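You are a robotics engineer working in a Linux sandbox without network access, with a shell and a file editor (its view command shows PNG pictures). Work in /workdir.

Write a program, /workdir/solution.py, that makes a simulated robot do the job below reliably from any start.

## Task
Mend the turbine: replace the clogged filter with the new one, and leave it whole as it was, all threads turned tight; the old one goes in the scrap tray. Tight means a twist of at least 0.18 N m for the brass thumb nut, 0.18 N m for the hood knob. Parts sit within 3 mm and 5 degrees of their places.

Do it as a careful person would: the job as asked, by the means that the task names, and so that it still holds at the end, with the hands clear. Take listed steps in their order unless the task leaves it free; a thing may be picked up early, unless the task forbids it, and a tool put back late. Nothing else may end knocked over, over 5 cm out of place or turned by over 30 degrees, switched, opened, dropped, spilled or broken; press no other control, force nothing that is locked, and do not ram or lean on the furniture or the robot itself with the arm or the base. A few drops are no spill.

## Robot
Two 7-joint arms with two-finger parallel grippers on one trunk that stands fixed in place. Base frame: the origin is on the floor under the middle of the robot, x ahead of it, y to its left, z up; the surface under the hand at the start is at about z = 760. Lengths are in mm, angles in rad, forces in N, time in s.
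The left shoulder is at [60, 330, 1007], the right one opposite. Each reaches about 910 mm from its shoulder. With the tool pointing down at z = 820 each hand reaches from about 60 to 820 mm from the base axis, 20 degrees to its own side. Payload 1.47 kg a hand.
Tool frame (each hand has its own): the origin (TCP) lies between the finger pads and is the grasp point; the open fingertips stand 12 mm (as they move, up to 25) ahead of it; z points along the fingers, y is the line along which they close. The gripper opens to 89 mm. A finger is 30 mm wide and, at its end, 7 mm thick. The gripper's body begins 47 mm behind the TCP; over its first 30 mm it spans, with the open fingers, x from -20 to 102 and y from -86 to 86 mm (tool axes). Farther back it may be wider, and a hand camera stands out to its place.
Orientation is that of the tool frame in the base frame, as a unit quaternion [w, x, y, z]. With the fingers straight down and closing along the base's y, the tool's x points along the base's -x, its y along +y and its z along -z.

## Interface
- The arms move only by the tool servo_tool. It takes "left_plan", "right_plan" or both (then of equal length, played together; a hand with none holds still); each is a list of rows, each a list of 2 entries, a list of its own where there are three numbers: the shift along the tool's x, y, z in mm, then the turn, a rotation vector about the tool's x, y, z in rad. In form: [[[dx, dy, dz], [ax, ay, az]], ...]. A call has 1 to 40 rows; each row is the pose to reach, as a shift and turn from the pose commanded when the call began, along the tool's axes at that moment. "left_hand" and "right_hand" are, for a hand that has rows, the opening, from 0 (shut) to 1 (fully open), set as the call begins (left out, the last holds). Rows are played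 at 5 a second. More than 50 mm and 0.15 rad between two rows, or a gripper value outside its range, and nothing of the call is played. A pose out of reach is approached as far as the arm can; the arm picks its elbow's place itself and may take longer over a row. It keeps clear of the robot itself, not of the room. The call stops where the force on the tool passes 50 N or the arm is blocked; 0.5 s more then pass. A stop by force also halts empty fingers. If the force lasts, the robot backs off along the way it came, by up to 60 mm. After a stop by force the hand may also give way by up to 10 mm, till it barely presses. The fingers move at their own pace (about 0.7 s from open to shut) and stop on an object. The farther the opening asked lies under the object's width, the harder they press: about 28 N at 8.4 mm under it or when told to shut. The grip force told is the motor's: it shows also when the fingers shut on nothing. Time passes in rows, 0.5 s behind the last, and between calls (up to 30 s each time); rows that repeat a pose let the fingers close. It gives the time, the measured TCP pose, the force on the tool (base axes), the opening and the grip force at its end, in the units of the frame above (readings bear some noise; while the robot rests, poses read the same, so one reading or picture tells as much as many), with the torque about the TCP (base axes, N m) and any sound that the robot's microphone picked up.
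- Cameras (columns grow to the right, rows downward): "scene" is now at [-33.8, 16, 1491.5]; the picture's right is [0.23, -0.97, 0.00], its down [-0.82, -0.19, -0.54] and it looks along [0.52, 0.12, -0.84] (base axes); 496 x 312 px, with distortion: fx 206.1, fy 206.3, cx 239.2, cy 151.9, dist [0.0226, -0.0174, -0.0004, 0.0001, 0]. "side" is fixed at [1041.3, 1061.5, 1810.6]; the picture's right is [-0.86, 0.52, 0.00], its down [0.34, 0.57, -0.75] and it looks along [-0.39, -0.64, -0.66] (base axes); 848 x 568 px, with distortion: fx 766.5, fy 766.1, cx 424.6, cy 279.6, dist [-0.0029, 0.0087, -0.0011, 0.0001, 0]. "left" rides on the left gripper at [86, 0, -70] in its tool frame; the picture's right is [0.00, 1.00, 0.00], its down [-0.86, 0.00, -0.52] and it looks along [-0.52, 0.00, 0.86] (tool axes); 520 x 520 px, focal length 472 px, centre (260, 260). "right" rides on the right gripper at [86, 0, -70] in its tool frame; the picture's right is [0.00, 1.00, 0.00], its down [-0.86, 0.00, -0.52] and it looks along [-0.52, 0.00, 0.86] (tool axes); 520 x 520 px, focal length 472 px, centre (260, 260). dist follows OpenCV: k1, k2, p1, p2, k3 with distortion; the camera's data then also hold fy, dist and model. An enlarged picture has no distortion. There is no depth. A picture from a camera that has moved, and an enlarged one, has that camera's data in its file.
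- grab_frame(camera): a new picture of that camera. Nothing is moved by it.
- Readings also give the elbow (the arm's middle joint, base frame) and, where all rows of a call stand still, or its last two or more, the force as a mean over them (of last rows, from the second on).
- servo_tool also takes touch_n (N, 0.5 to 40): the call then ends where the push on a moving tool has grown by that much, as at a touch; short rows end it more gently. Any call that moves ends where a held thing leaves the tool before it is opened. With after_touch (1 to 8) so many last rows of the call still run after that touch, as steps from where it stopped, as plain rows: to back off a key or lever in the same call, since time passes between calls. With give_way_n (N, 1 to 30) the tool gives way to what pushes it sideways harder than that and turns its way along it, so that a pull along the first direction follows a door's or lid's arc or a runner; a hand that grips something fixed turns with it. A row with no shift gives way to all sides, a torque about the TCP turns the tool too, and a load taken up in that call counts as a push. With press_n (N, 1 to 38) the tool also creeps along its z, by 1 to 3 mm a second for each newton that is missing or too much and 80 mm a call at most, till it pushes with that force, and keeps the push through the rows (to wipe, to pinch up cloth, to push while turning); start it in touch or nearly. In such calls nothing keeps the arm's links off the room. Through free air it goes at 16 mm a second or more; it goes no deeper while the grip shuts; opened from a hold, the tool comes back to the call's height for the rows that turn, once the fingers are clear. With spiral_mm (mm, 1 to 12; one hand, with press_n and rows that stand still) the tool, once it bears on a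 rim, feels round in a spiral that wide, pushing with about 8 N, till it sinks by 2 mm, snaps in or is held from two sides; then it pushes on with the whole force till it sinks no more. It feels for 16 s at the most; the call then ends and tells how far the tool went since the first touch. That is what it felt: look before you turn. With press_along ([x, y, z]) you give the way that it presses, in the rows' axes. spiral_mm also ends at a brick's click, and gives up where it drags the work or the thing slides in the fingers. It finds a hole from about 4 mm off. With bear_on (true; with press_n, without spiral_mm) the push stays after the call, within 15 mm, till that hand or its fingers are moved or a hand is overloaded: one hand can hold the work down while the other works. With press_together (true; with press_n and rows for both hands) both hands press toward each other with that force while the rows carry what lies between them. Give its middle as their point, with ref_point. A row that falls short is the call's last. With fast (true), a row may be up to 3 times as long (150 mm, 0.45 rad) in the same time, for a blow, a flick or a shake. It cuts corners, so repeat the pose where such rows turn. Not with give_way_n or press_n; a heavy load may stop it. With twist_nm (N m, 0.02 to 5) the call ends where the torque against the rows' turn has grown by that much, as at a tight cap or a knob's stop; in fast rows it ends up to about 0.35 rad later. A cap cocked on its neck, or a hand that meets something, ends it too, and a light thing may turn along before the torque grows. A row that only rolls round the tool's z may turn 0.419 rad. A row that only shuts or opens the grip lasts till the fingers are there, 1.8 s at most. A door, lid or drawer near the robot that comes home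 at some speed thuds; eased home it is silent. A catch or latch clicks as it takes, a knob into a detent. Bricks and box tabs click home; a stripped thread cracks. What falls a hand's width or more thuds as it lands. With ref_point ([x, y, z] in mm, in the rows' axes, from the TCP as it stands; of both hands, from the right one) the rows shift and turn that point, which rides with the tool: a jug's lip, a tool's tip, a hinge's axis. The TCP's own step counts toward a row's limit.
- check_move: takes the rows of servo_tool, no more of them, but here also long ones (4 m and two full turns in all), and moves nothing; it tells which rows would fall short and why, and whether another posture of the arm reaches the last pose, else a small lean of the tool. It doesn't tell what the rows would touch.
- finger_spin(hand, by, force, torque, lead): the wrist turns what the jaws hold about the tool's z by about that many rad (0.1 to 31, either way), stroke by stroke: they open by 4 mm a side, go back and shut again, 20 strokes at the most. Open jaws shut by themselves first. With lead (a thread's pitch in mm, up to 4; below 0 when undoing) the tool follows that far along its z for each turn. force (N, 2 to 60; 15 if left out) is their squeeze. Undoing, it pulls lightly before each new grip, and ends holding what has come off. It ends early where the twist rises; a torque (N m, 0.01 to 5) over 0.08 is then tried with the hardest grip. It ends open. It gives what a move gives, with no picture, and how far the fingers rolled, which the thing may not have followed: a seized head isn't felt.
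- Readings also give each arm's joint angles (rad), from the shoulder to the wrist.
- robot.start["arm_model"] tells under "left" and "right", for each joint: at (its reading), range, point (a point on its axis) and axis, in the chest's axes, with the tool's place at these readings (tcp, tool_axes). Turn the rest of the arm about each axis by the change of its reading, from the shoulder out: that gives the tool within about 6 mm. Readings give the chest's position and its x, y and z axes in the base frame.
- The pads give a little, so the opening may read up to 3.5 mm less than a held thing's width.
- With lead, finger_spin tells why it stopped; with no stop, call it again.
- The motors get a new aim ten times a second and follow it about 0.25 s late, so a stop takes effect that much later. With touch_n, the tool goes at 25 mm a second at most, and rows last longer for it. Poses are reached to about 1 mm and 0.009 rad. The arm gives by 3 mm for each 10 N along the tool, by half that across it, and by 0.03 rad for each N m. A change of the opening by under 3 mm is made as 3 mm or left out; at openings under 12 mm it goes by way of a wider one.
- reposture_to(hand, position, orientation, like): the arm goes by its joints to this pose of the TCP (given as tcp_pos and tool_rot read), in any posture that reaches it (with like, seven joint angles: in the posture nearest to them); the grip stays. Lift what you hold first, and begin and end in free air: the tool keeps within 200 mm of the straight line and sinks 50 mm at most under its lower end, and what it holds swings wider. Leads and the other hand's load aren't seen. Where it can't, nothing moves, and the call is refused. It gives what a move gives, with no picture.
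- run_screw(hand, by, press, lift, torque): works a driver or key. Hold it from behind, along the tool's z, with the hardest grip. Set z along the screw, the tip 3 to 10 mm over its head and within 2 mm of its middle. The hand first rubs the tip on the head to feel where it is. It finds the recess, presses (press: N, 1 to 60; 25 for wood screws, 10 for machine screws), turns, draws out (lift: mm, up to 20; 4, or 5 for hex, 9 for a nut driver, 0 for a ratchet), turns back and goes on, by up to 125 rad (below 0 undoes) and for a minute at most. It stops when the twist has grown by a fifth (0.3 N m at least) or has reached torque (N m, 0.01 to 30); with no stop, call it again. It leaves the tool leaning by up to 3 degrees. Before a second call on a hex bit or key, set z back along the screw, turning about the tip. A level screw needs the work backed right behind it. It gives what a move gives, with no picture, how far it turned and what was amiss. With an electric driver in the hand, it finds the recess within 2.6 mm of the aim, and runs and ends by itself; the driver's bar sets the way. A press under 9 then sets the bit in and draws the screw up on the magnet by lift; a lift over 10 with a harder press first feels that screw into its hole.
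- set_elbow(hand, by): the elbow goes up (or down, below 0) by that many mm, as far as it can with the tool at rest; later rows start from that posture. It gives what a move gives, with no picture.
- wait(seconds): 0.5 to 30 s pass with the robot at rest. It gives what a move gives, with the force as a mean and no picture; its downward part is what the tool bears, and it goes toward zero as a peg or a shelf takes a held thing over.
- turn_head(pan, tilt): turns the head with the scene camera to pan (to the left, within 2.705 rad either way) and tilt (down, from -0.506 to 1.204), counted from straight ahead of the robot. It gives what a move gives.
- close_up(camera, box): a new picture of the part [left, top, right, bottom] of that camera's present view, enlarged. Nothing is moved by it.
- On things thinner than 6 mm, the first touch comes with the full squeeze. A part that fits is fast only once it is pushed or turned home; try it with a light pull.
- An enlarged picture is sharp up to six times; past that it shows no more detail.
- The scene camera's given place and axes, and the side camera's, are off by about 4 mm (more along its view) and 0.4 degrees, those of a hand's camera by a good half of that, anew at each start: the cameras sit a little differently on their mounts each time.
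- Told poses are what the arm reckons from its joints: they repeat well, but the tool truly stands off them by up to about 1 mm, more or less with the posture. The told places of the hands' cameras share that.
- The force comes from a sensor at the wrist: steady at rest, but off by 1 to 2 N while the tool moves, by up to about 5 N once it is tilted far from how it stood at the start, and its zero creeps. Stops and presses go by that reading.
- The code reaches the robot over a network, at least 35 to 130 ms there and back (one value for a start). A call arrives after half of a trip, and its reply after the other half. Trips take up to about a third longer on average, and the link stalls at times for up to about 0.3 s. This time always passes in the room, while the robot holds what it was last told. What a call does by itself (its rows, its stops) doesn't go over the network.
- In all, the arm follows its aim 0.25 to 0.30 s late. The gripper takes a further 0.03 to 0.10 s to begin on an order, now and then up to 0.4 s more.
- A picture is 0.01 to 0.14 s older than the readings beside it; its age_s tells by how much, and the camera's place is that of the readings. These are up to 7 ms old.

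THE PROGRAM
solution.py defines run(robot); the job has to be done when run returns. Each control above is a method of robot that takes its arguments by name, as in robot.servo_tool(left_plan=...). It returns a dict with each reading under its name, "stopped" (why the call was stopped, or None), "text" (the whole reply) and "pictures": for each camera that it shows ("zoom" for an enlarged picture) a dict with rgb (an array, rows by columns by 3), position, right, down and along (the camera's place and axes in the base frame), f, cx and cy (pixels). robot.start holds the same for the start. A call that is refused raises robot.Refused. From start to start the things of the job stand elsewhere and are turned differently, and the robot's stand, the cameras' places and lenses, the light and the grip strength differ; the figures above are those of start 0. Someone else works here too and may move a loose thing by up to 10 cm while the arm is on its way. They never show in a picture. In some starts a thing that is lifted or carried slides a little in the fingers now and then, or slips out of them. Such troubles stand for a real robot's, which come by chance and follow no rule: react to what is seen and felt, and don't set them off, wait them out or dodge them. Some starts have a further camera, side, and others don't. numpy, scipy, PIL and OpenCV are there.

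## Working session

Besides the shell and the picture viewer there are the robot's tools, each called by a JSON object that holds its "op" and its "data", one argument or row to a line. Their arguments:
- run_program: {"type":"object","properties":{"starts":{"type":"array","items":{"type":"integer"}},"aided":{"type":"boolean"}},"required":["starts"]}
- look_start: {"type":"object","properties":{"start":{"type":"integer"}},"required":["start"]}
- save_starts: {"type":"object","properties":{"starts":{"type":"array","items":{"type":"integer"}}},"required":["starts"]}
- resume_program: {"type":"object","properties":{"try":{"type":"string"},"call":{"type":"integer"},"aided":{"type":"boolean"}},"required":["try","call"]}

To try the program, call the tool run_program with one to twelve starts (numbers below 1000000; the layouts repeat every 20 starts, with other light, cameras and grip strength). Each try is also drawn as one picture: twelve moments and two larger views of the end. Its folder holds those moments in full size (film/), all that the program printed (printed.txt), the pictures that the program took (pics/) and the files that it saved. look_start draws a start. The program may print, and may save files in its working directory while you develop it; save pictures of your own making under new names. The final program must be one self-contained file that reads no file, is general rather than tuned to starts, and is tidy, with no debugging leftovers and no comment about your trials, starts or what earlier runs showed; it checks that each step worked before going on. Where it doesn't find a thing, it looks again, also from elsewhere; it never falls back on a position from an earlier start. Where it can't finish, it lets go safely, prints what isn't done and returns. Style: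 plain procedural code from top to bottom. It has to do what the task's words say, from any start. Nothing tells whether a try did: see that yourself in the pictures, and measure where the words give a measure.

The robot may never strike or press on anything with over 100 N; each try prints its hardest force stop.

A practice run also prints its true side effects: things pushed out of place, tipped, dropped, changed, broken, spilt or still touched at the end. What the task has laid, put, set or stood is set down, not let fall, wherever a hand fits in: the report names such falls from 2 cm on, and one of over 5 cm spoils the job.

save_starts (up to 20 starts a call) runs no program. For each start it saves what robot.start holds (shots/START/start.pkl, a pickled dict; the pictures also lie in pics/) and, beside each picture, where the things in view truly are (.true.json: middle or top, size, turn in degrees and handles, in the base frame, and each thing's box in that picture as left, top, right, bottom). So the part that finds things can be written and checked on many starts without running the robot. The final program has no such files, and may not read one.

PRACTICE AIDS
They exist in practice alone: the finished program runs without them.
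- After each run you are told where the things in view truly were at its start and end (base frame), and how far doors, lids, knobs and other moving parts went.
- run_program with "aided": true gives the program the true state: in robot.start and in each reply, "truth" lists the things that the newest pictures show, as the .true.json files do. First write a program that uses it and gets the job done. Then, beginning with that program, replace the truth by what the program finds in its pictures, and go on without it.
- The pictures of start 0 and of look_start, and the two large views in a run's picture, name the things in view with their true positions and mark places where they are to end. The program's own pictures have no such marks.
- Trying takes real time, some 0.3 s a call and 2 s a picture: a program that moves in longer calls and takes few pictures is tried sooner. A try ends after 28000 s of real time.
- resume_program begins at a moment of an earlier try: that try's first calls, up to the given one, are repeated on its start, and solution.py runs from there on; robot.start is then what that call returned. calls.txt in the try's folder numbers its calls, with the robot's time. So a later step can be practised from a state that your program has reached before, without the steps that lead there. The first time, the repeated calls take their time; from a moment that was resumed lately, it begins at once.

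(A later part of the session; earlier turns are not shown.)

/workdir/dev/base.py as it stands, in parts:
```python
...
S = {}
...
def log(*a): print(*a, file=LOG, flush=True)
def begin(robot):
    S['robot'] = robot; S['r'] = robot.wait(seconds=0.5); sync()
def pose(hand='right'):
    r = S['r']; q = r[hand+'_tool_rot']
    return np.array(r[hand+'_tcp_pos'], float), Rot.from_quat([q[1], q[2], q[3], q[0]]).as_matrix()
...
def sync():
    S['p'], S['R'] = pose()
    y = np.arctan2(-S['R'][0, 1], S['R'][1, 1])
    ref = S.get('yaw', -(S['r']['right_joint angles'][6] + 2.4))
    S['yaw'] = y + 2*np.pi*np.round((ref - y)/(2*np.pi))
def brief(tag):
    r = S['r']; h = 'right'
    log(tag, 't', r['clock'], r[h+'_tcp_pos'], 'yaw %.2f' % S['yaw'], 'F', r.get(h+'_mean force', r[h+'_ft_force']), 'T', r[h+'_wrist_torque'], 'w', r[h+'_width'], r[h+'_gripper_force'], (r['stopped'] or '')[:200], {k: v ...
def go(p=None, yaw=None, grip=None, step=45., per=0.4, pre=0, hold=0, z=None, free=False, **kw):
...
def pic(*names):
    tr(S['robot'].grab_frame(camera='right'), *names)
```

View /workdir/v1.png

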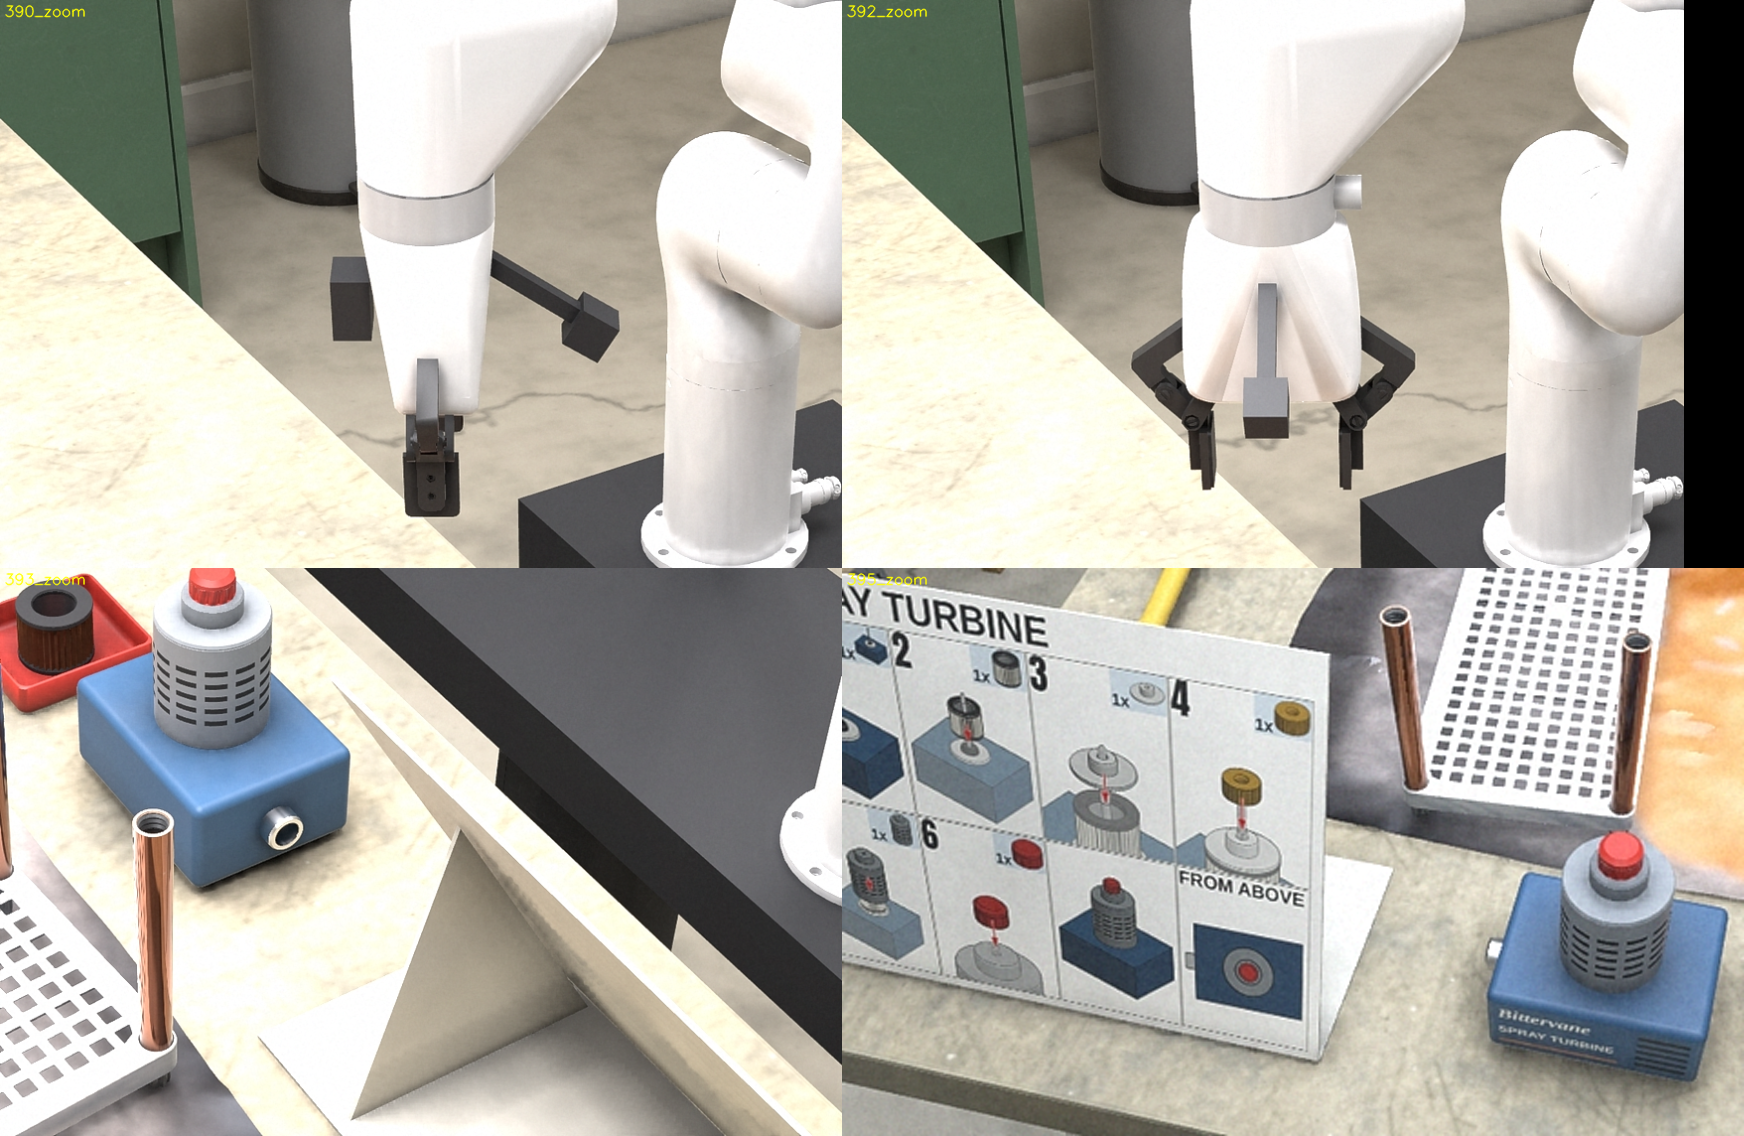

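```bash
cd /workdir; grep -n "" runs/011_start0/calls.txt | sed -n 342,352p; cat > dev/e1.py <<'EOF'
def ramp(n, d, name):
    for i in range(n):
        r = go(yaw=S['yaw']+d, hold=1)
        t = [t for t in S['robot'].grab_frame(camera='right')['truth'] if t['name'] in (name, 'spray turbine')] if i % 3 == 2 else []
        R = pose()[1]
        log('RAMP cmd %.3f meas %.3f' % (S['yaw'], np.arctan2(-R[0, 1], R[1, 1]) - 2*np.pi), r['right_wrist_torque'][2], [x['yaw'] for x in t])
        if abs(r['right_wrist_torque'][2]) > 0.4: break
def run(robot):
    begin(robot)
    k = np.array([425.8, 68.9, 0])
    go(grip=40); go(k + [0, 0, 961], -3.0); go(grip=0)
    ramp(18, -0.03, 'hood knob')
    go(grip=40); go(grip=0)
    ramp(24, 0.03, 'hood knob')
    go(yaw=S['yaw']+0.6)
    go(grip=40); go(yaw=-2.2); pic('knob', 'turbine')
    S['r'] = robot.finger_spin(hand='right', by=6, force=15, torque=0.3, lead=1.0); sync(); brief('SPIN'); pic('knob', 'turbine')
    go(k + [0, 0, 961]); go(grip=0)
    ramp(12, -0.03, 'hood knob')
EOF
cat dev/base.py dev/e1.py > solution.py
```

```text
342:342 760.6 s servo_tool
343:343 760.7 s grab_frame
344:344 761.7 s servo_tool
345:345 762.9 s servo_tool
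346:346 763.0 s grab_frame
347:347 764.0 s servo_tool
348:348 765.3 s servo_tool
349:349 765.4 s grab_frame
350:350 766.8 s servo_tool
351:351 766.8 s grab_frame
352:352 767.8 s servo_tool
```

{"op": "resume_program", "data": {
  "try": "runs/011_start0",
  "call": 349,
  "aided": true
}}

```text
start 0: the program ran to its end; ended at 838 s after 71 calls; force stops 0; side effects: st knob is still touched; picture: runs/012_start0/film.png
truly, at the start (base frame, mm): new filter middle [409.0, 217.0, 782.0], turned 162.0 degrees; filter hood middle [425.0, 70.0, 884.0], turned -90.0 degrees; hood knob middle [425.0, 70.0, 942.0], turned -90.0 degrees; scrap tray top [440.0, -120.0, 764.0], turned -90.0 degrees; rack pole middle [584.0, 268.0, 874.0], turned -152.0 degrees; spray turbine leaflet middle [419.0, 480.0, 893.0], turned -90.0 degrees; rack pole middle [598.0, 92.0, 874.0], turned 161.0 degrees; spray turbine middle [425.0, 77.0, 851.0], turned -90.0 degrees; scrap tray middle [440.0, -120.0, 772.0], turned -90.0 degrees
truly, at the end (base frame, mm): new filter middle [425.0, 70.0, 861.0], turned 73.0 degrees; filter plate middle [425.0, 70.0, 891.0], turned -90.0 degrees; filter hood middle [424.0, 70.0, 884.0], turned -73.0 degrees; brass thumb nut middle [425.0, 70.0, 904.0], turned 11.0 degrees; hood knob middle [425.0, 70.0, 942.0], turned 134.0 degrees; clogged filter middle [441.0, -120.0, 786.0], turned -90.0 degrees; scrap tray top [440.0, -120.0, 764.0], turned -90.0 degrees; spray turbine middle [425.0, 77.0, 851.0], turned -90.0 degrees; rack pole middle [598.0, 92.0, 874.0], turned 161.0 degrees; rack pole middle [584.0, 268.0, 874.0], turned -152.0 degrees; scrap tray middle [440.0, -120.0, 772.0], turned -90.0 degrees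; spray turbine leaflet middle [419.0, 481.0, 893.0], turned -90.0 degrees
```

```bash
cd /workdir; d=$(ls -d runs/* | tail -1); grep "RAMP\|SPIN\|   T" $d/log.txt | cut -c1-300
```

```text
RAMP cmd -3.030 meas -9.309 0.12 []
RAMP cmd -3.060 meas -9.337 0.13 []
RAMP cmd -3.090 meas -9.363 0.15 [160.0, -90.0]
RAMP cmd -3.120 meas -9.391 0.16 []
RAMP cmd -3.150 meas -9.419 0.21 []
RAMP cmd -3.180 meas -3.168 0.17 [155.0, -90.0]
RAMP cmd -3.210 meas -3.198 0.16 []
RAMP cmd -3.240 meas -3.226 0.18 []
RAMP cmd -3.270 meas -3.258 0.21 [150.0, -90.0]
RAMP cmd -3.300 meas -3.286 0.3 []
RAMP cmd -3.330 meas -3.316 0.25 []
RAMP cmd -3.360 meas -3.346 0.31 [145.0, -90.0]
RAMP cmd -3.390 meas -3.374 0.3 []
RAMP cmd -3.420 meas -3.404 0.37 []
RAMP cmd -3.450 meas -3.437 0.29 [142.0, -90.0]
RAMP cmd -3.480 meas -3.465 0.25 []
RAMP cmd -3.510 meas -3.498 0.32 []
RAMP cmd -3.540 meas -3.526 0.26 [141.0, -90.0]
RAMP cmd -3.510 meas -3.518 -0.24 []
RAMP cmd -3.480 meas -3.489 -0.23 []
RAMP cmd -3.450 meas -3.457 -0.2 [142.0, -90.0]
RAMP cmd -3.420 meas -3.421 -0.16 []
RAMP cmd -3.390 meas -3.392 -0.17 []
RAMP cmd -3.360 meas -3.364 -0.15 [142.0, -90.0]
RAMP cmd -3.330 meas -3.336 -0.15 []
RAMP cmd -3.300 meas -3.306 -0.11 []
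RAMP cmd -3.270 meas -3.272 -0.15 [142.0, -90.0]
RAMP cmd -3.240 meas -3.238 -0.08 []
RAMP cmd -3.210 meas -3.214 -0.19 []
RAMP cmd -3.180 meas -3.186 -0.16 [143.0, -90.0]
RAMP cmd -3.150 meas -3.158 -0.32 []
RAMP cmd -3.120 meas -9.407 -0.2 []
RAMP cmd -3.090 meas -9.379 -0.2 [147.0, -90.0]
RAMP cmd -3.060 meas -9.351 -0.2 []
RAMP cmd -3.030 meas -9.321 -0.13 []
RAMP cmd -3.000 meas -9.291 -0.23 [152.0, -90.0]
RAMP cmd -2.970 meas -9.256 -0.15 []
RAMP cmd -2.940 meas -9.226 -0.17 []
RAMP cmd -2.910 meas -9.194 -0.12 [158.0, -90.0]
RAMP cmd -2.880 meas -9.168 -0.13 []
RAMP cmd -2.850 meas -9.136 -0.13 []
RAMP cmd -2.820 meas -9.103 -0.12 [163.0, -90.0]
   T hood knob [425.0, 70.0, 943.0] -163.0 0 [934.0, 951.0]
   T spray turbine [425.0, 77.0, 851.0] -90.0 0 [760.0, 942.0]
SPIN t 835.0 [426.6, 69.2, 961.0] yaw -2.66 F [-0.3, -0.73, 0.1] T [0.16, -0.06, 0.0] w 43.9 0.0 the twist at the wrist rose to the torque asked for {'fingers rolled': 1.309, 'strokes': 2}
   T hood knob [425.0, 70.0, 942.0] 135.0 0 [934.0, 951.0]
   T spray turbine [425.0, 77.0, 851.0] -90.0 0 [760.0, 942.0]
RAMP cmd -2.687 meas -8.957 0.44 []
```

```bash
cd /workdir; python3 - <<'EOF'
import pickle, numpy as np
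for i in range(0,20,3):
    s=pickle.load(open(f'shots/{i}/start.pkl','rb'))
    o=[]
    for h,y in (('left',330),('right',-330)):
        p=s[h+'_tcp_pos']; j=s[h+'_joint angles']
        o+=[h,round(np.arctan2(p[1]-y,p[0]-60),2),j, s[h+'_tool_rot'][1]]
    print(i,*o, {c:(p['f'],'dist' in p,p['rgb'].shape[:2]) for c,p in s['pictures'].items() if c!='side'})
EOF
cat > dev/vis.py <<'EOF'
import numpy as np, cv2
from scipy.ndimage import map_coordinates
from scipy.optimize import minimize
from scipy.spatial.transform import Rotation as Rot

def project(pic, P):
    d = np.asarray(P, float) - pic['position']
    depth = np.maximum(d @ pic['along'], 1.0)
    return np.stack([pic['cx'] - .5 + pic['f']*(d @ pic['right'])/depth, pic['cy'] - .5 + pic['f']*(d @ pic['down'])/depth], -1)

def backproject(pic, uv, z):
    uv = np.asarray(uv, float)
    d = pic['along'] + ((uv[..., :1] + .5 - pic['cx'])*pic['right'] + (uv[..., 1:] + .5 - pic['cy'])*pic['down'])/pic['f']
    return pic['position'] + d*((z - pic['position'][2])/d[..., 2:])
EOF
cat > dev/util.py <<'EOF'
import json, glob, cv2, numpy as np
def load(f):
    f = f[:-4] if f.endswith('.png') else f
    p = json.load(open(f + '.json'))
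    p = {k: (np.array(v, float) if isinstance(v, list) else v) for k, v in p.items()}
    p['rgb'] = cv2.imread(f + '.png')[..., ::-1].copy()
    return p
EOF
cat > dev/prof.py <<'EOF'
import sys; sys.path.insert(0,'dev')
from vis import *; from util import *
from scipy.optimize import least_squares
def circ(c, r, z, n=90):
    a=np.linspace(0,2*np.pi,n,endpoint=False); return np.stack([c[0]+r*np.cos(a),c[1]+r*np.sin(a),np.full(n,z)],1)
def draw(f, circles, anchor, c=(425,70)):
    p=load(f); 
    # shift so that anchor (u,v,z) lies on the axis
    if anchor is not None: c=backproject(p,np.array(anchor[:2]),anchor[2])[:2]
    k=1000/p['rgb'].shape[0]
    im=cv2.resize(p['rgb'],None,fx=k,fy=k,interpolation=cv2.INTER_CUBIC)
    for r,z in circles:
        for u,v in (project(p,circ(c,r,z,48))+.5)*k-.5: cv2.circle(im,(int(u*16),int(v*16)),22,(0,255,0),-1,cv2.LINE_AA,4)
    return im[...,::-1]
if __name__=='__main__':
    A=draw('runs/005_start0/pics/034_zoom',[(2,942),(3,941),(3.5,934),(19,934),(20,933),(20,919),(37,919),(38,918)],(260.5,295.5,942))
    B=draw('runs/005_start0/pics/050_zoom',[(2,942),(4.75,912.2),(13.8,912.2),(13.8,899.2),(28,887),(34,839),(28,839)],(259.5,385.5,942))
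    cv2.imwrite('v1.png',np.hstack([A,B]))
EOF
python3 dev/prof.py
```

```text
0 left -0.11 [1.421, -0.7, -0.785, 1.831, -0.487, 1.82, -2.505] 0.0 right 0.66 [0.592, -0.14, 0.054, 1.52, 0.01, 1.761, -2.494] 0.0 {'scene': (206.1, True, (312, 496)), 'right': (472.1, False, (520, 520)), 'left': (472.1, False, (520, 520))}
3 left -0.58 [0.431, 0.016, 0.152, 1.562, -0.002, 1.564, -2.559] 0.0 right 0.4 [1.204, -0.616, -0.445, 1.815, -0.265, 1.883, -2.395] 0.0 {'scene': (249.9, True, (312, 496)), 'right': (472.1, False, (520, 520)), 'left': (472.1, False, (520, 520))}
6 left -0.59 [0.4, 0.059, 0.197, 1.407, -0.012, 1.676, -2.545] -0.001 right 0.45 [1.168, -0.538, -0.44, 1.808, -0.227, 1.822, -2.416] 0.0 {'scene': (220.3, True, (312, 496)), 'right': (472.1, False, (520, 520)), 'left': (472.1, False, (520, 520))}
9 left -0.55 [0.916, -0.36, -0.271, 1.777, -0.096, 1.71, -2.492] 0.0 right 0.5 [1.164, -0.489, -0.447, 1.854, -0.206, 1.731, -2.41] 0.0 {'scene': (240.9, True, (312, 496)), 'right': (472.1, False, (520, 520)), 'left': (472.1, False, (520, 520))}
12 left -0.52 [0.819, -0.33, -0.215, 1.623, -0.07, 1.84, -2.541] -0.001 right 0.46 [1.157, -0.489, -0.435, 1.719, -0.208, 1.869, -2.435] 0.001 {'scene': (231.1, True, (312, 496)), 'right': (472.1, False, (520, 520)), 'left': (472.1, False, (520, 520))}
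15 left -0.67 [0.597, -0.103, 0.063, 1.436, 0.007, 1.808, -2.48] 0.0 right 0.48 [1.173, -0.55, -0.452, 1.92, -0.234, 1.719, -2.396] 0.0 {'scene': (258.2, True, (312, 496)), 'right': (472.1, False, (520, 520)), 'left': (472.1, False, (520, 520))}
18 left -0.44 [1.0, -0.531, -0.349, 1.861, -0.178, 1.785, -2.484] 0.0 right 0.63 [0.648, -0.157, -0.019, 1.466, -0.003, 1.833, -2.513] 0.0 {'scene': (229.6, True, (312, 496)), 'right': (472.1, False, (520, 520)), 'left': (472.1, False, (520, 520))}
```

View /workdir/v1.png

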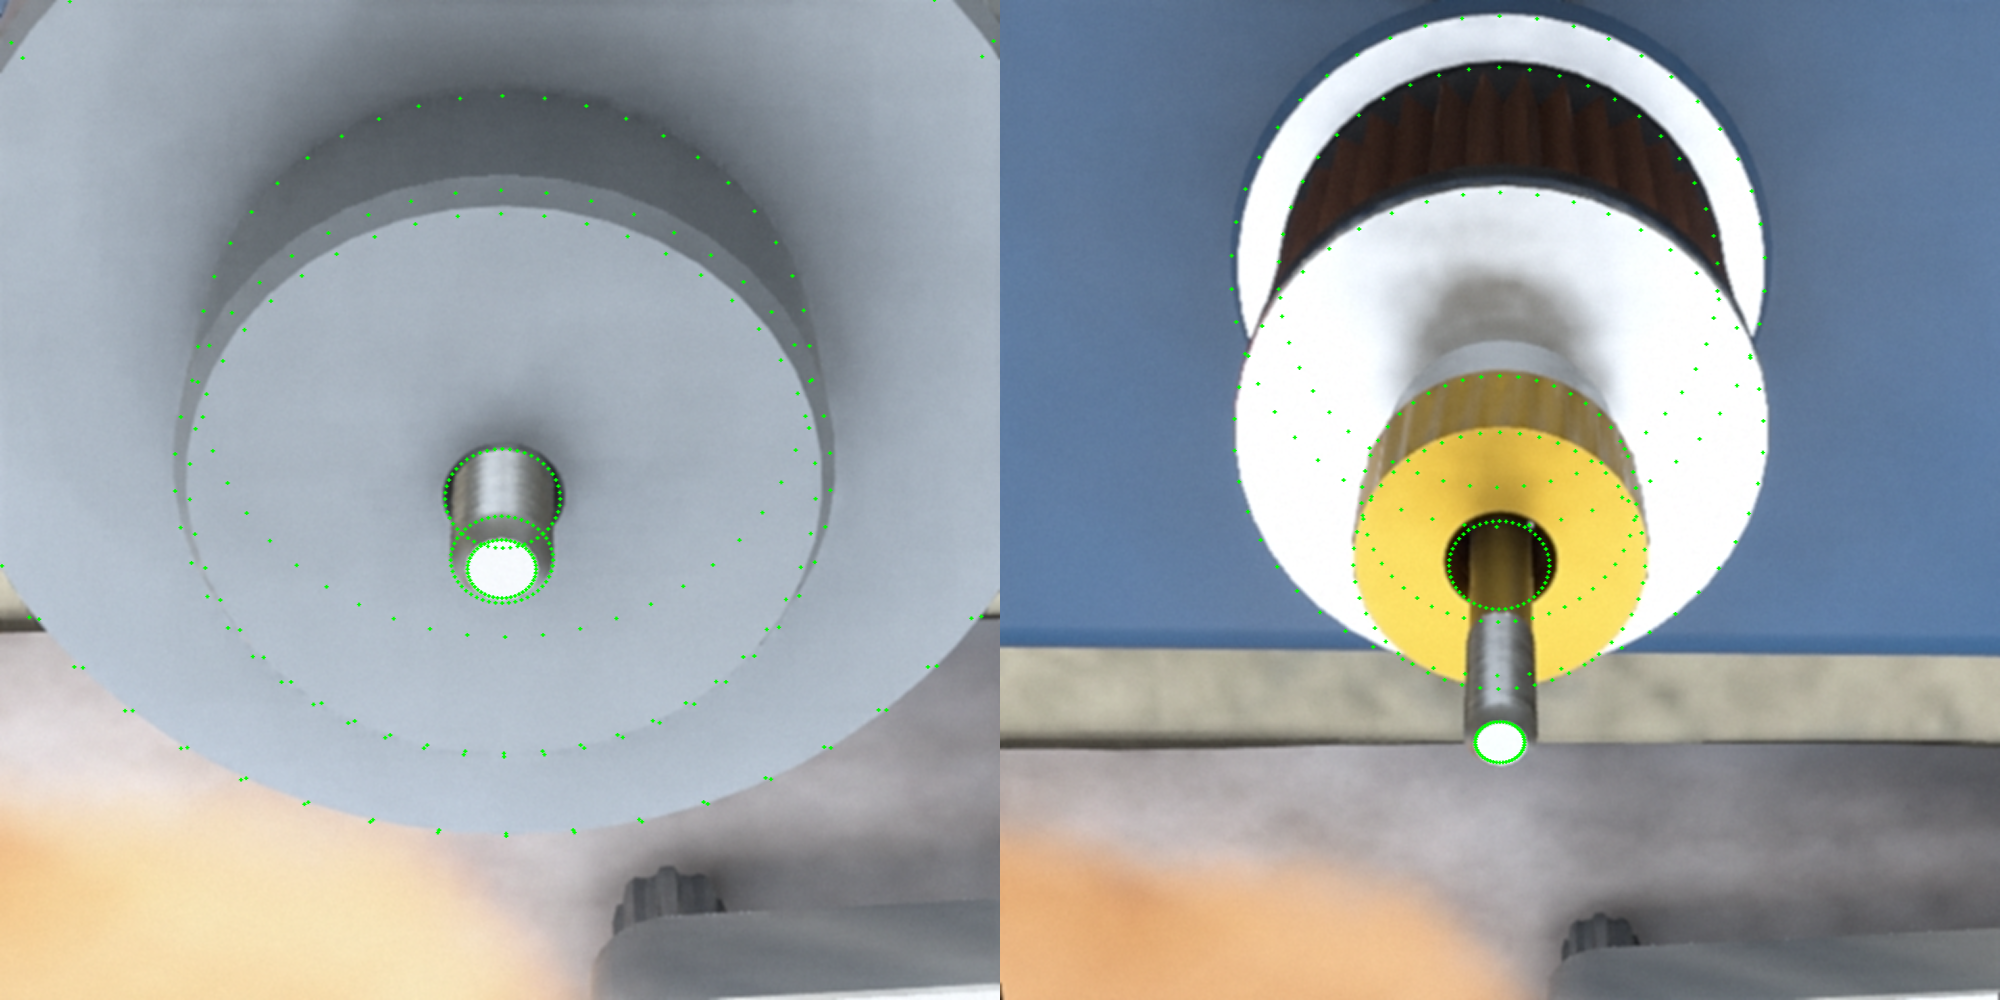

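```bash
cd /workdir; ls; ls dev runs shots shots/0 shots/0/pics; cat dev/base.py; cat dev/vis.py dev/util.py dev/prof.py dev/mont.py
```

```text
dev
g_scene.png
pics
runs
shots
solution.py
start0
v1.png
v2.png
dev:
base.py
e1.py
e2.py
mont.py
prof.py
util.py
vis.py

runs:
002_start0
003_start0
004_start0
005_start0
006_start0
007_start0
007_start21
008_start0
009_start0
010_start0
011_start0
012_start0

shots:
0
1
10
11
12
13
14
15
16
17
18
19
2
3
4
5
6
7
8
9

shots/0:
pics
start.pkl

shots/0/pics:
000_left.json
000_left.png
000_left.true.json
000_right.json
000_right.png
000_right.true.json
000_scene.json
000_scene.png
000_scene.true.json
000_side.json
000_side.png
000_side.true.json
import numpy as np, cv2
from scipy.spatial.transform import Rotation as Rot

S = {}
LOG = open('log.txt', 'w')
def log(*a): print(*a, file=LOG, flush=True)
def begin(robot):
    S['robot'] = robot; S['r'] = robot.wait(seconds=0.5); sync()
def pose(hand='right'):
    r = S['r']; q = r[hand+'_tool_rot']
    return np.array(r[hand+'_tcp_pos'], float), Rot.from_quat([q[1], q[2], q[3], q[0]]).as_matrix()
def down(yaw=0.0):
    return Rot.from_euler('z', yaw).as_matrix() @ np.diag([-1., 1., -1.])
def sync():
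    S['p'], S['R'] = pose()
    y = np.arctan2(-S['R'][0, 1], S['R'][1, 1])
    ref = S.get('yaw', -(S['r']['right_joint angles'][6] + 2.4))
    S['yaw'] = y + 2*np.pi*np.round((ref - y)/(2*np.pi))
def brief(tag):
    r = S['r']; h = 'right'
    log(tag, 't', r['clock'], r[h+'_tcp_pos'], 'yaw %.2f' % S['yaw'], 'F', r.get(h+'_mean force', r[h+'_ft_force']), 'T', r[h+'_wrist_torque'], 'w', r[h+'_width'], r[h+'_gripper_force'], (r['stopped'] or '')[:200], {k: v for k, v in r.items() if not k.startswith(('left', 'right', 'chest', 'head', 'text', 'pictures', 'truth', 'clock', 'stopped', 'arm_model'))} or '')
def go(p=None, yaw=None, grip=None, step=45., per=0.4, pre=0, hold=0, z=None, free=False, **kw):
    p0, R0, y0 = S['p'], S['R'], S['yaw']
    p = S.get('aim', p0).copy() if p is None else np.array(p, float);
    if p is not None and z is None and 'aim' in S and np.allclose(p, S['aim']): p[2] = p0[2]
    S['aim'] = p
    yaw = y0 if yaw is None else yaw
    if z is not None: p[2] = z
    if np.linalg.norm(p-p0) > 3: per = min(per, 0.14)
    free = free or np.linalg.norm(p-p0) > 50
    n = int(max(1, np.ceil(np.linalg.norm(p-p0)/step), np.ceil(abs(yaw-y0)/per)))
    rows = [[[0,0,0],[0,0,0]]]*pre
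    for k in range(1, n+1):
        rows.append([(R0.T @ (p-p0)*k/n).tolist(), Rot.from_matrix(R0.T @ down(y0+(yaw-y0)*k/n)).as_rotvec().tolist()])
    rows += [rows[-1]]*hold
    if grip is not None: kw['right_hand'] = grip/89.
    S['r'] = r = S['robot'].servo_tool(right_plan=rows, **kw)
    S['p'], S['R'], S['yaw'] = p, down(yaw), yaw
    pm, Rm = pose()
    if r['stopped'] and "row's line" in r['stopped'] and abs(yaw-y0) < 1e-6:
        u = (p-p0)/np.linalg.norm(p-p0); S['p'] = p0 + u*((pm-p0) @ u)
    elif r['stopped'] or 'give_way_n' in kw or 'spiral_mm' in kw:
        S['yaw'] = (y0+yaw)/2; sync()
    elif 'press_n' in kw:
        S['p'][2] = pm[2]
    elif free:
        S['p'] = p + 0.5*(pm-p)
        S['R'] = Rot.from_rotvec(0.3*Rot.from_matrix(Rm @ S['R'].T).as_rotvec()).as_matrix() @ S['R']
    brief('go %s %.2f %s' % (np.round(p, 1), yaw, {k: v for k, v in kw.items() if k != 'right_hand'} or ''))
    return r
def zoom(P, size=80, cam='side'):
    robot = S['robot']
    if cam in ('right', 'left'):
        p, R = pose(cam)
        c = dict(position=p + R @ [86, 0, -70], right=R @ [0, 1, 0], down=R @ [-.857, 0, -.515], along=R @ [-.515, 0, .857], f=472, cx=260, cy=260)
    else:
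        if cam not in S: S[cam] = robot.grab_frame(camera=cam)['pictures'][cam]
        c = S[cam]
    d = np.array(P, float) - c['position']; z = d @ c['along']
    u = c['cx'] + c['f']*(d @ c['right'])/z; v = c['cy'] + c['f']*(d @ c['down'])/z
    h = size/2*c['f']/z
    W, H = (520, 520) if cam in ('right', 'left') else c['rgb'].shape[1::-1]
    return robot.close_up(camera=cam, box=[int(max(0,u-h)), int(max(0,v-h)), int(min(W,u+h)), int(min(H,v+h))])
def tr(r, *names):
    for t in r.get('truth', []):
        if any(t['name'].endswith(n) for n in names): log('   T', t['name'], t.get('centre', t.get('top')), t['yaw'], t.get('tilt'), t.get('foot_top_z'))
def pic(*names):
    tr(S['robot'].grab_frame(camera='right'), *names)
import numpy as np, cv2
from scipy.ndimage import map_coordinates
from scipy.optimize import minimize
from scipy.spatial.transform import Rotation as Rot

def project(pic, P):
    d = np.asarray(P, float) - pic['position']
    depth = np.maximum(d @ pic['along'], 1.0)
    return np.stack([pic['cx'] - .5 + pic['f']*(d @ pic['right'])/depth, pic['cy'] - .5 + pic['f']*(d @ pic['down'])/depth], -1)

def backproject(pic, uv, z):
    uv = np.asarray(uv, float)
    d = pic['along'] + ((uv[..., :1] + .5 - pic['cx'])*pic['right'] + (uv[..., 1:] + .5 - pic['cy'])*pic['down'])/pic['f']
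    return pic['position'] + d*((z - pic['position'][2])/d[..., 2:])
import json, glob, cv2, numpy as np
def load(f):
    f = f[:-4] if f.endswith('.png') else f
    p = json.load(open(f + '.json'))
    p = {k: (np.array(v, float) if isinstance(v, list) else v) for k, v in p.items()}
    p['rgb'] = cv2.imread(f + '.png')[..., ::-1].copy()
    return p
import sys; sys.path.insert(0,'dev')
from vis import *; from util import *
from scipy.optimize import least_squares
def circ(c, r, z, n=90):
    a=np.linspace(0,2*np.pi,n,endpoint=False); return np.stack([c[0]+r*np.cos(a),c[1]+r*np.sin(a),np.full(n,z)],1)
def draw(f, circles, anchor, c=(425,70)):
    p=load(f); 
    # shift so that anchor (u,v,z) lies on the axis
    if anchor is not None: c=backproject(p,np.array(anchor[:2]),anchor[2])[:2]
    k=1000/p['rgb'].shape[0]
    im=cv2.resize(p['rgb'],None,fx=k,fy=k,interpolation=cv2.INTER_CUBIC)
    for r,z in circles:
        for u,v in (project(p,circ(c,r,z,48))+.5)*k-.5: cv2.circle(im,(int(u*16),int(v*16)),22,(0,255,0),-1,cv2.LINE_AA,4)
    return im[...,::-1]
if __name__=='__main__':
    A=draw('runs/005_start0/pics/034_zoom',[(2,942),(3,941),(3.5,934),(19,934),(20,933),(20,919),(37,919),(38,918)],(260.5,295.5,942))
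    B=draw('runs/005_start0/pics/050_zoom',[(2,942),(4.75,912.2),(13.8,912.2),(13.8,899.2),(28,887),(34,839),(28,839)],(259.5,385.5,942))
    cv2.imwrite('v1.png',np.hstack([A,B]))
import sys, glob, cv2, numpy as np
# usage: mont.py out height cols files...
out, h, cols = sys.argv[1], int(sys.argv[2]), int(sys.argv[3])
fs = sys.argv[4:]
ims = []
for f in fs:
    i = cv2.imread(f)
    i = cv2.resize(i, (int(i.shape[1]*h/i.shape[0]), h), interpolation=cv2.INTER_AREA if i.shape[0] > h else cv2.INTER_CUBIC)
    cv2.putText(i, f.split('/')[-1][:-4] if len(set(x.split('/')[1] if '/' in x else '' for x in fs)) == 1 else f.replace('runs/','').replace('pics/','')[:-4], (4, 16), 0, 0.5, (0, 255, 255), 1, cv2.LINE_AA)
    ims.append(i)
rows = [np.hstack(ims[k:k+cols]) for k in range(0, len(ims), cols)]
W = max(r.shape[1] for r in rows)
cv2.imwrite(out, np.vstack([np.pad(r, ((0, 0), (0, W-r.shape[1]), (0, 0))) for r in rows]))
```

```bash
cd /workdir; cat shots/0/pics/*scene*.true.json; echo; cat shots/0/pics/000_scene.json; echo; cat shots/0/pics/000_right.json; cat dev/e1.py
```

```text
{"time_s": 0.0, "things": [{"name": "new filter", "centre": [409.0, 217.0, 782.0], "size": [56.0, 56.0, 45.0], "yaw": 162.0, "tilt": 0, "foot_top_z": [760.0, 805.0], "box": [209, 137, 224, 155]}, {"name": "filter hood", "centre": [425.0, 70.0, 884.0], "size": [76.0, 76.0, 99.0], "yaw": -90.0, "tilt": 0, "foot_top_z": [835.0, 934.0], "box": [243, 121, 264, 150]}, {"name": "hood knob", "centre": [425.0, 70.0, 942.0], "size": [30.0, 29.0, 17.0], "yaw": -90.0, "tilt": 0, "foot_top_z": [934.0, 951.0], "box": [250, 120, 258, 129]}, {"name": "scrap tray", "top": [440.0, -120.0, 764.0], "size": [92.0, 102.0], "yaw": -90.0}, {"name": "rack pole", "centre": [584.0, 268.0, 874.0], "size": [22.0, 23.0, 188.0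], "yaw": -152.0, "tilt": 0, "foot_top_z": [780.0, 968.0], "box": [210, 78, 218, 113]}, {"name": "spray turbine leaflet", "centre": [419.0, 480.0, 893.0], "size": [420.0, 193.0, 265.0], "yaw": -90.0, "tilt": 0, "foot_top_z": [760.0, 1025.0], "box": [88, 68, 212, 163]}, {"name": "rack pole", "centre": [598.0, 92.0, 874.0], "size": [22.0, 23.0, 188.0], "yaw": 161.0, "tilt": 0, "foot_top_z": [780.0, 968.0], "box": [252, 83, 260, 117]}, {"name": "spray turbine", "centre": [425.0, 77.0, 851.0], "size": [174.0, 120.0, 182.0], "yaw": -90.0, "tilt": 0, "foot_top_z": [760.0, 942.0], "box": [229, 128, 274, 167]}, {"name": "scrap tray", "centre": [440.0, -120.0, 772.0], "size": [100.0, 110.0, 25.0], "yaw": -90.0, "tilt": 0, "foot_top_z": [760.0, 785.0], "box": [284, 142, 312, 172]}]}
{"position": [-33.8, 16.0, 1491.5], "right": [0.2291, -0.9734, 0.0], "down": [-0.8212, -0.1932, -0.5369], "along": [0.5227, 0.123, -0.8436], "f": 206.1, "cx": 239.2, "cy": 151.9, "fy": 206.3, "dist": [0.0226, -0.0174, -0.0004, 0.0001, 0], "model": "radial", "age_s": 0.045}
{"position": [298.7, -79.7, 1269.1], "right": [-0.0005, 1.0, 0.0036], "down": [0.8567, -0.0015, 0.5159], "along": [0.5159, 0.0033, -0.8567], "f": 472.1, "cx": 260.0, "cy": 260.0, "age_s": 0.029}def ramp(n, d, name):
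    for i in range(n):
        r = go(yaw=S['yaw']+d, hold=1)
        t = [t for t in S['robot'].grab_frame(camera='right')['truth'] if t['name'] in (name, 'spray turbine')] if i % 3 == 2 else []
        R = pose()[1]
        log('RAMP cmd %.3f meas %.3f' % (S['yaw'], np.arctan2(-R[0, 1], R[1, 1]) - 2*np.pi), r['right_wrist_torque'][2], [x['yaw'] for x in t])
        if abs(r['right_wrist_torque'][2]) > 0.4: break
def run(robot):
    begin(robot)
    k = np.array([425.8, 68.9, 0])
    go(grip=40); go(k + [0, 0, 961], -3.0); go(grip=0)
    ramp(18, -0.03, 'hood knob')
    go(grip=40); go(grip=0)
    ramp(24, 0.03, 'hood knob')
    go(yaw=S['yaw']+0.6)
    go(grip=40); go(yaw=-2.2); pic('knob', 'turbine')
    S['r'] = robot.finger_spin(hand='right', by=6, force=15, torque=0.3, lead=1.0); sync(); brief('SPIN'); pic('knob', 'turbine')
    go(k + [0, 0, 961]); go(grip=0)
    ramp(12, -0.03, 'hood knob')
```

View /workdir/start0/pics/000_side.png

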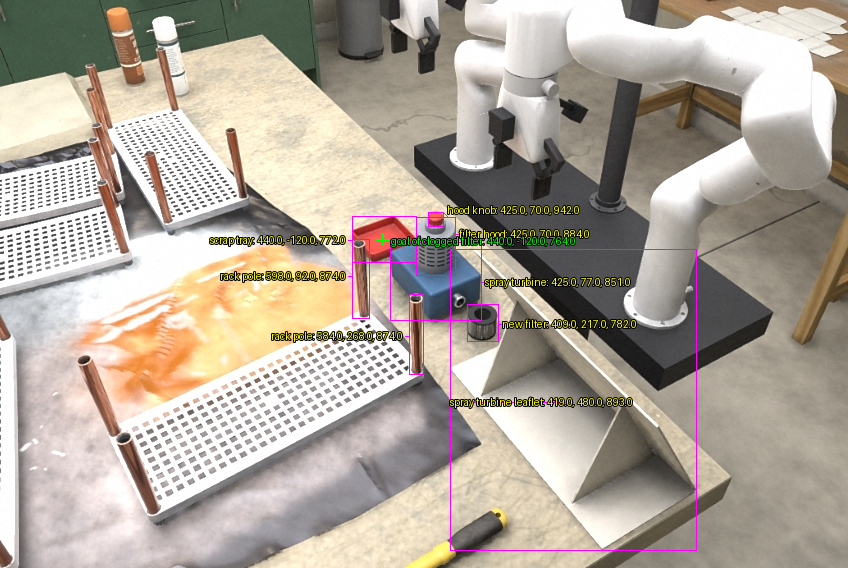

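```bash
cd /workdir; python3 dev/mont.py v1.png 312 4 shots/{0,1,2,3,4,5,6,7,8,9,10,11,12,13,14,15,16,17,18,19}/pics/000_scene.png; ls runs/005_start0 runs/005_start0/pics | head -150; for r in runs/*; do echo $r $(ls $r/pics 2>/dev/null | grep -c png); done
```

```text
runs/005_start0:
calls.txt
film
film.png
pics
printed.txt
solution.py

runs/005_start0/pics:
020_side.json
020_side.png
021_scene.json
021_scene.png
024_zoom.json
024_zoom.png
030_right.json
030_right.png
034_zoom.json
034_zoom.png
038_zoom.json
038_zoom.png
039_right.json
039_right.png
041_zoom.json
041_zoom.png
042_zoom.json
042_zoom.png
049_right.json
049_right.png
050_zoom.json
050_zoom.png
runs/002_start0 14
runs/003_start0 9
runs/004_start0 12
runs/005_start0 11
runs/006_start0 2
runs/007_start0 6
runs/007_start21 6
runs/008_start0 10
runs/009_start0 18
runs/010_start0 23
runs/011_start0 35
runs/012_start0 17
```

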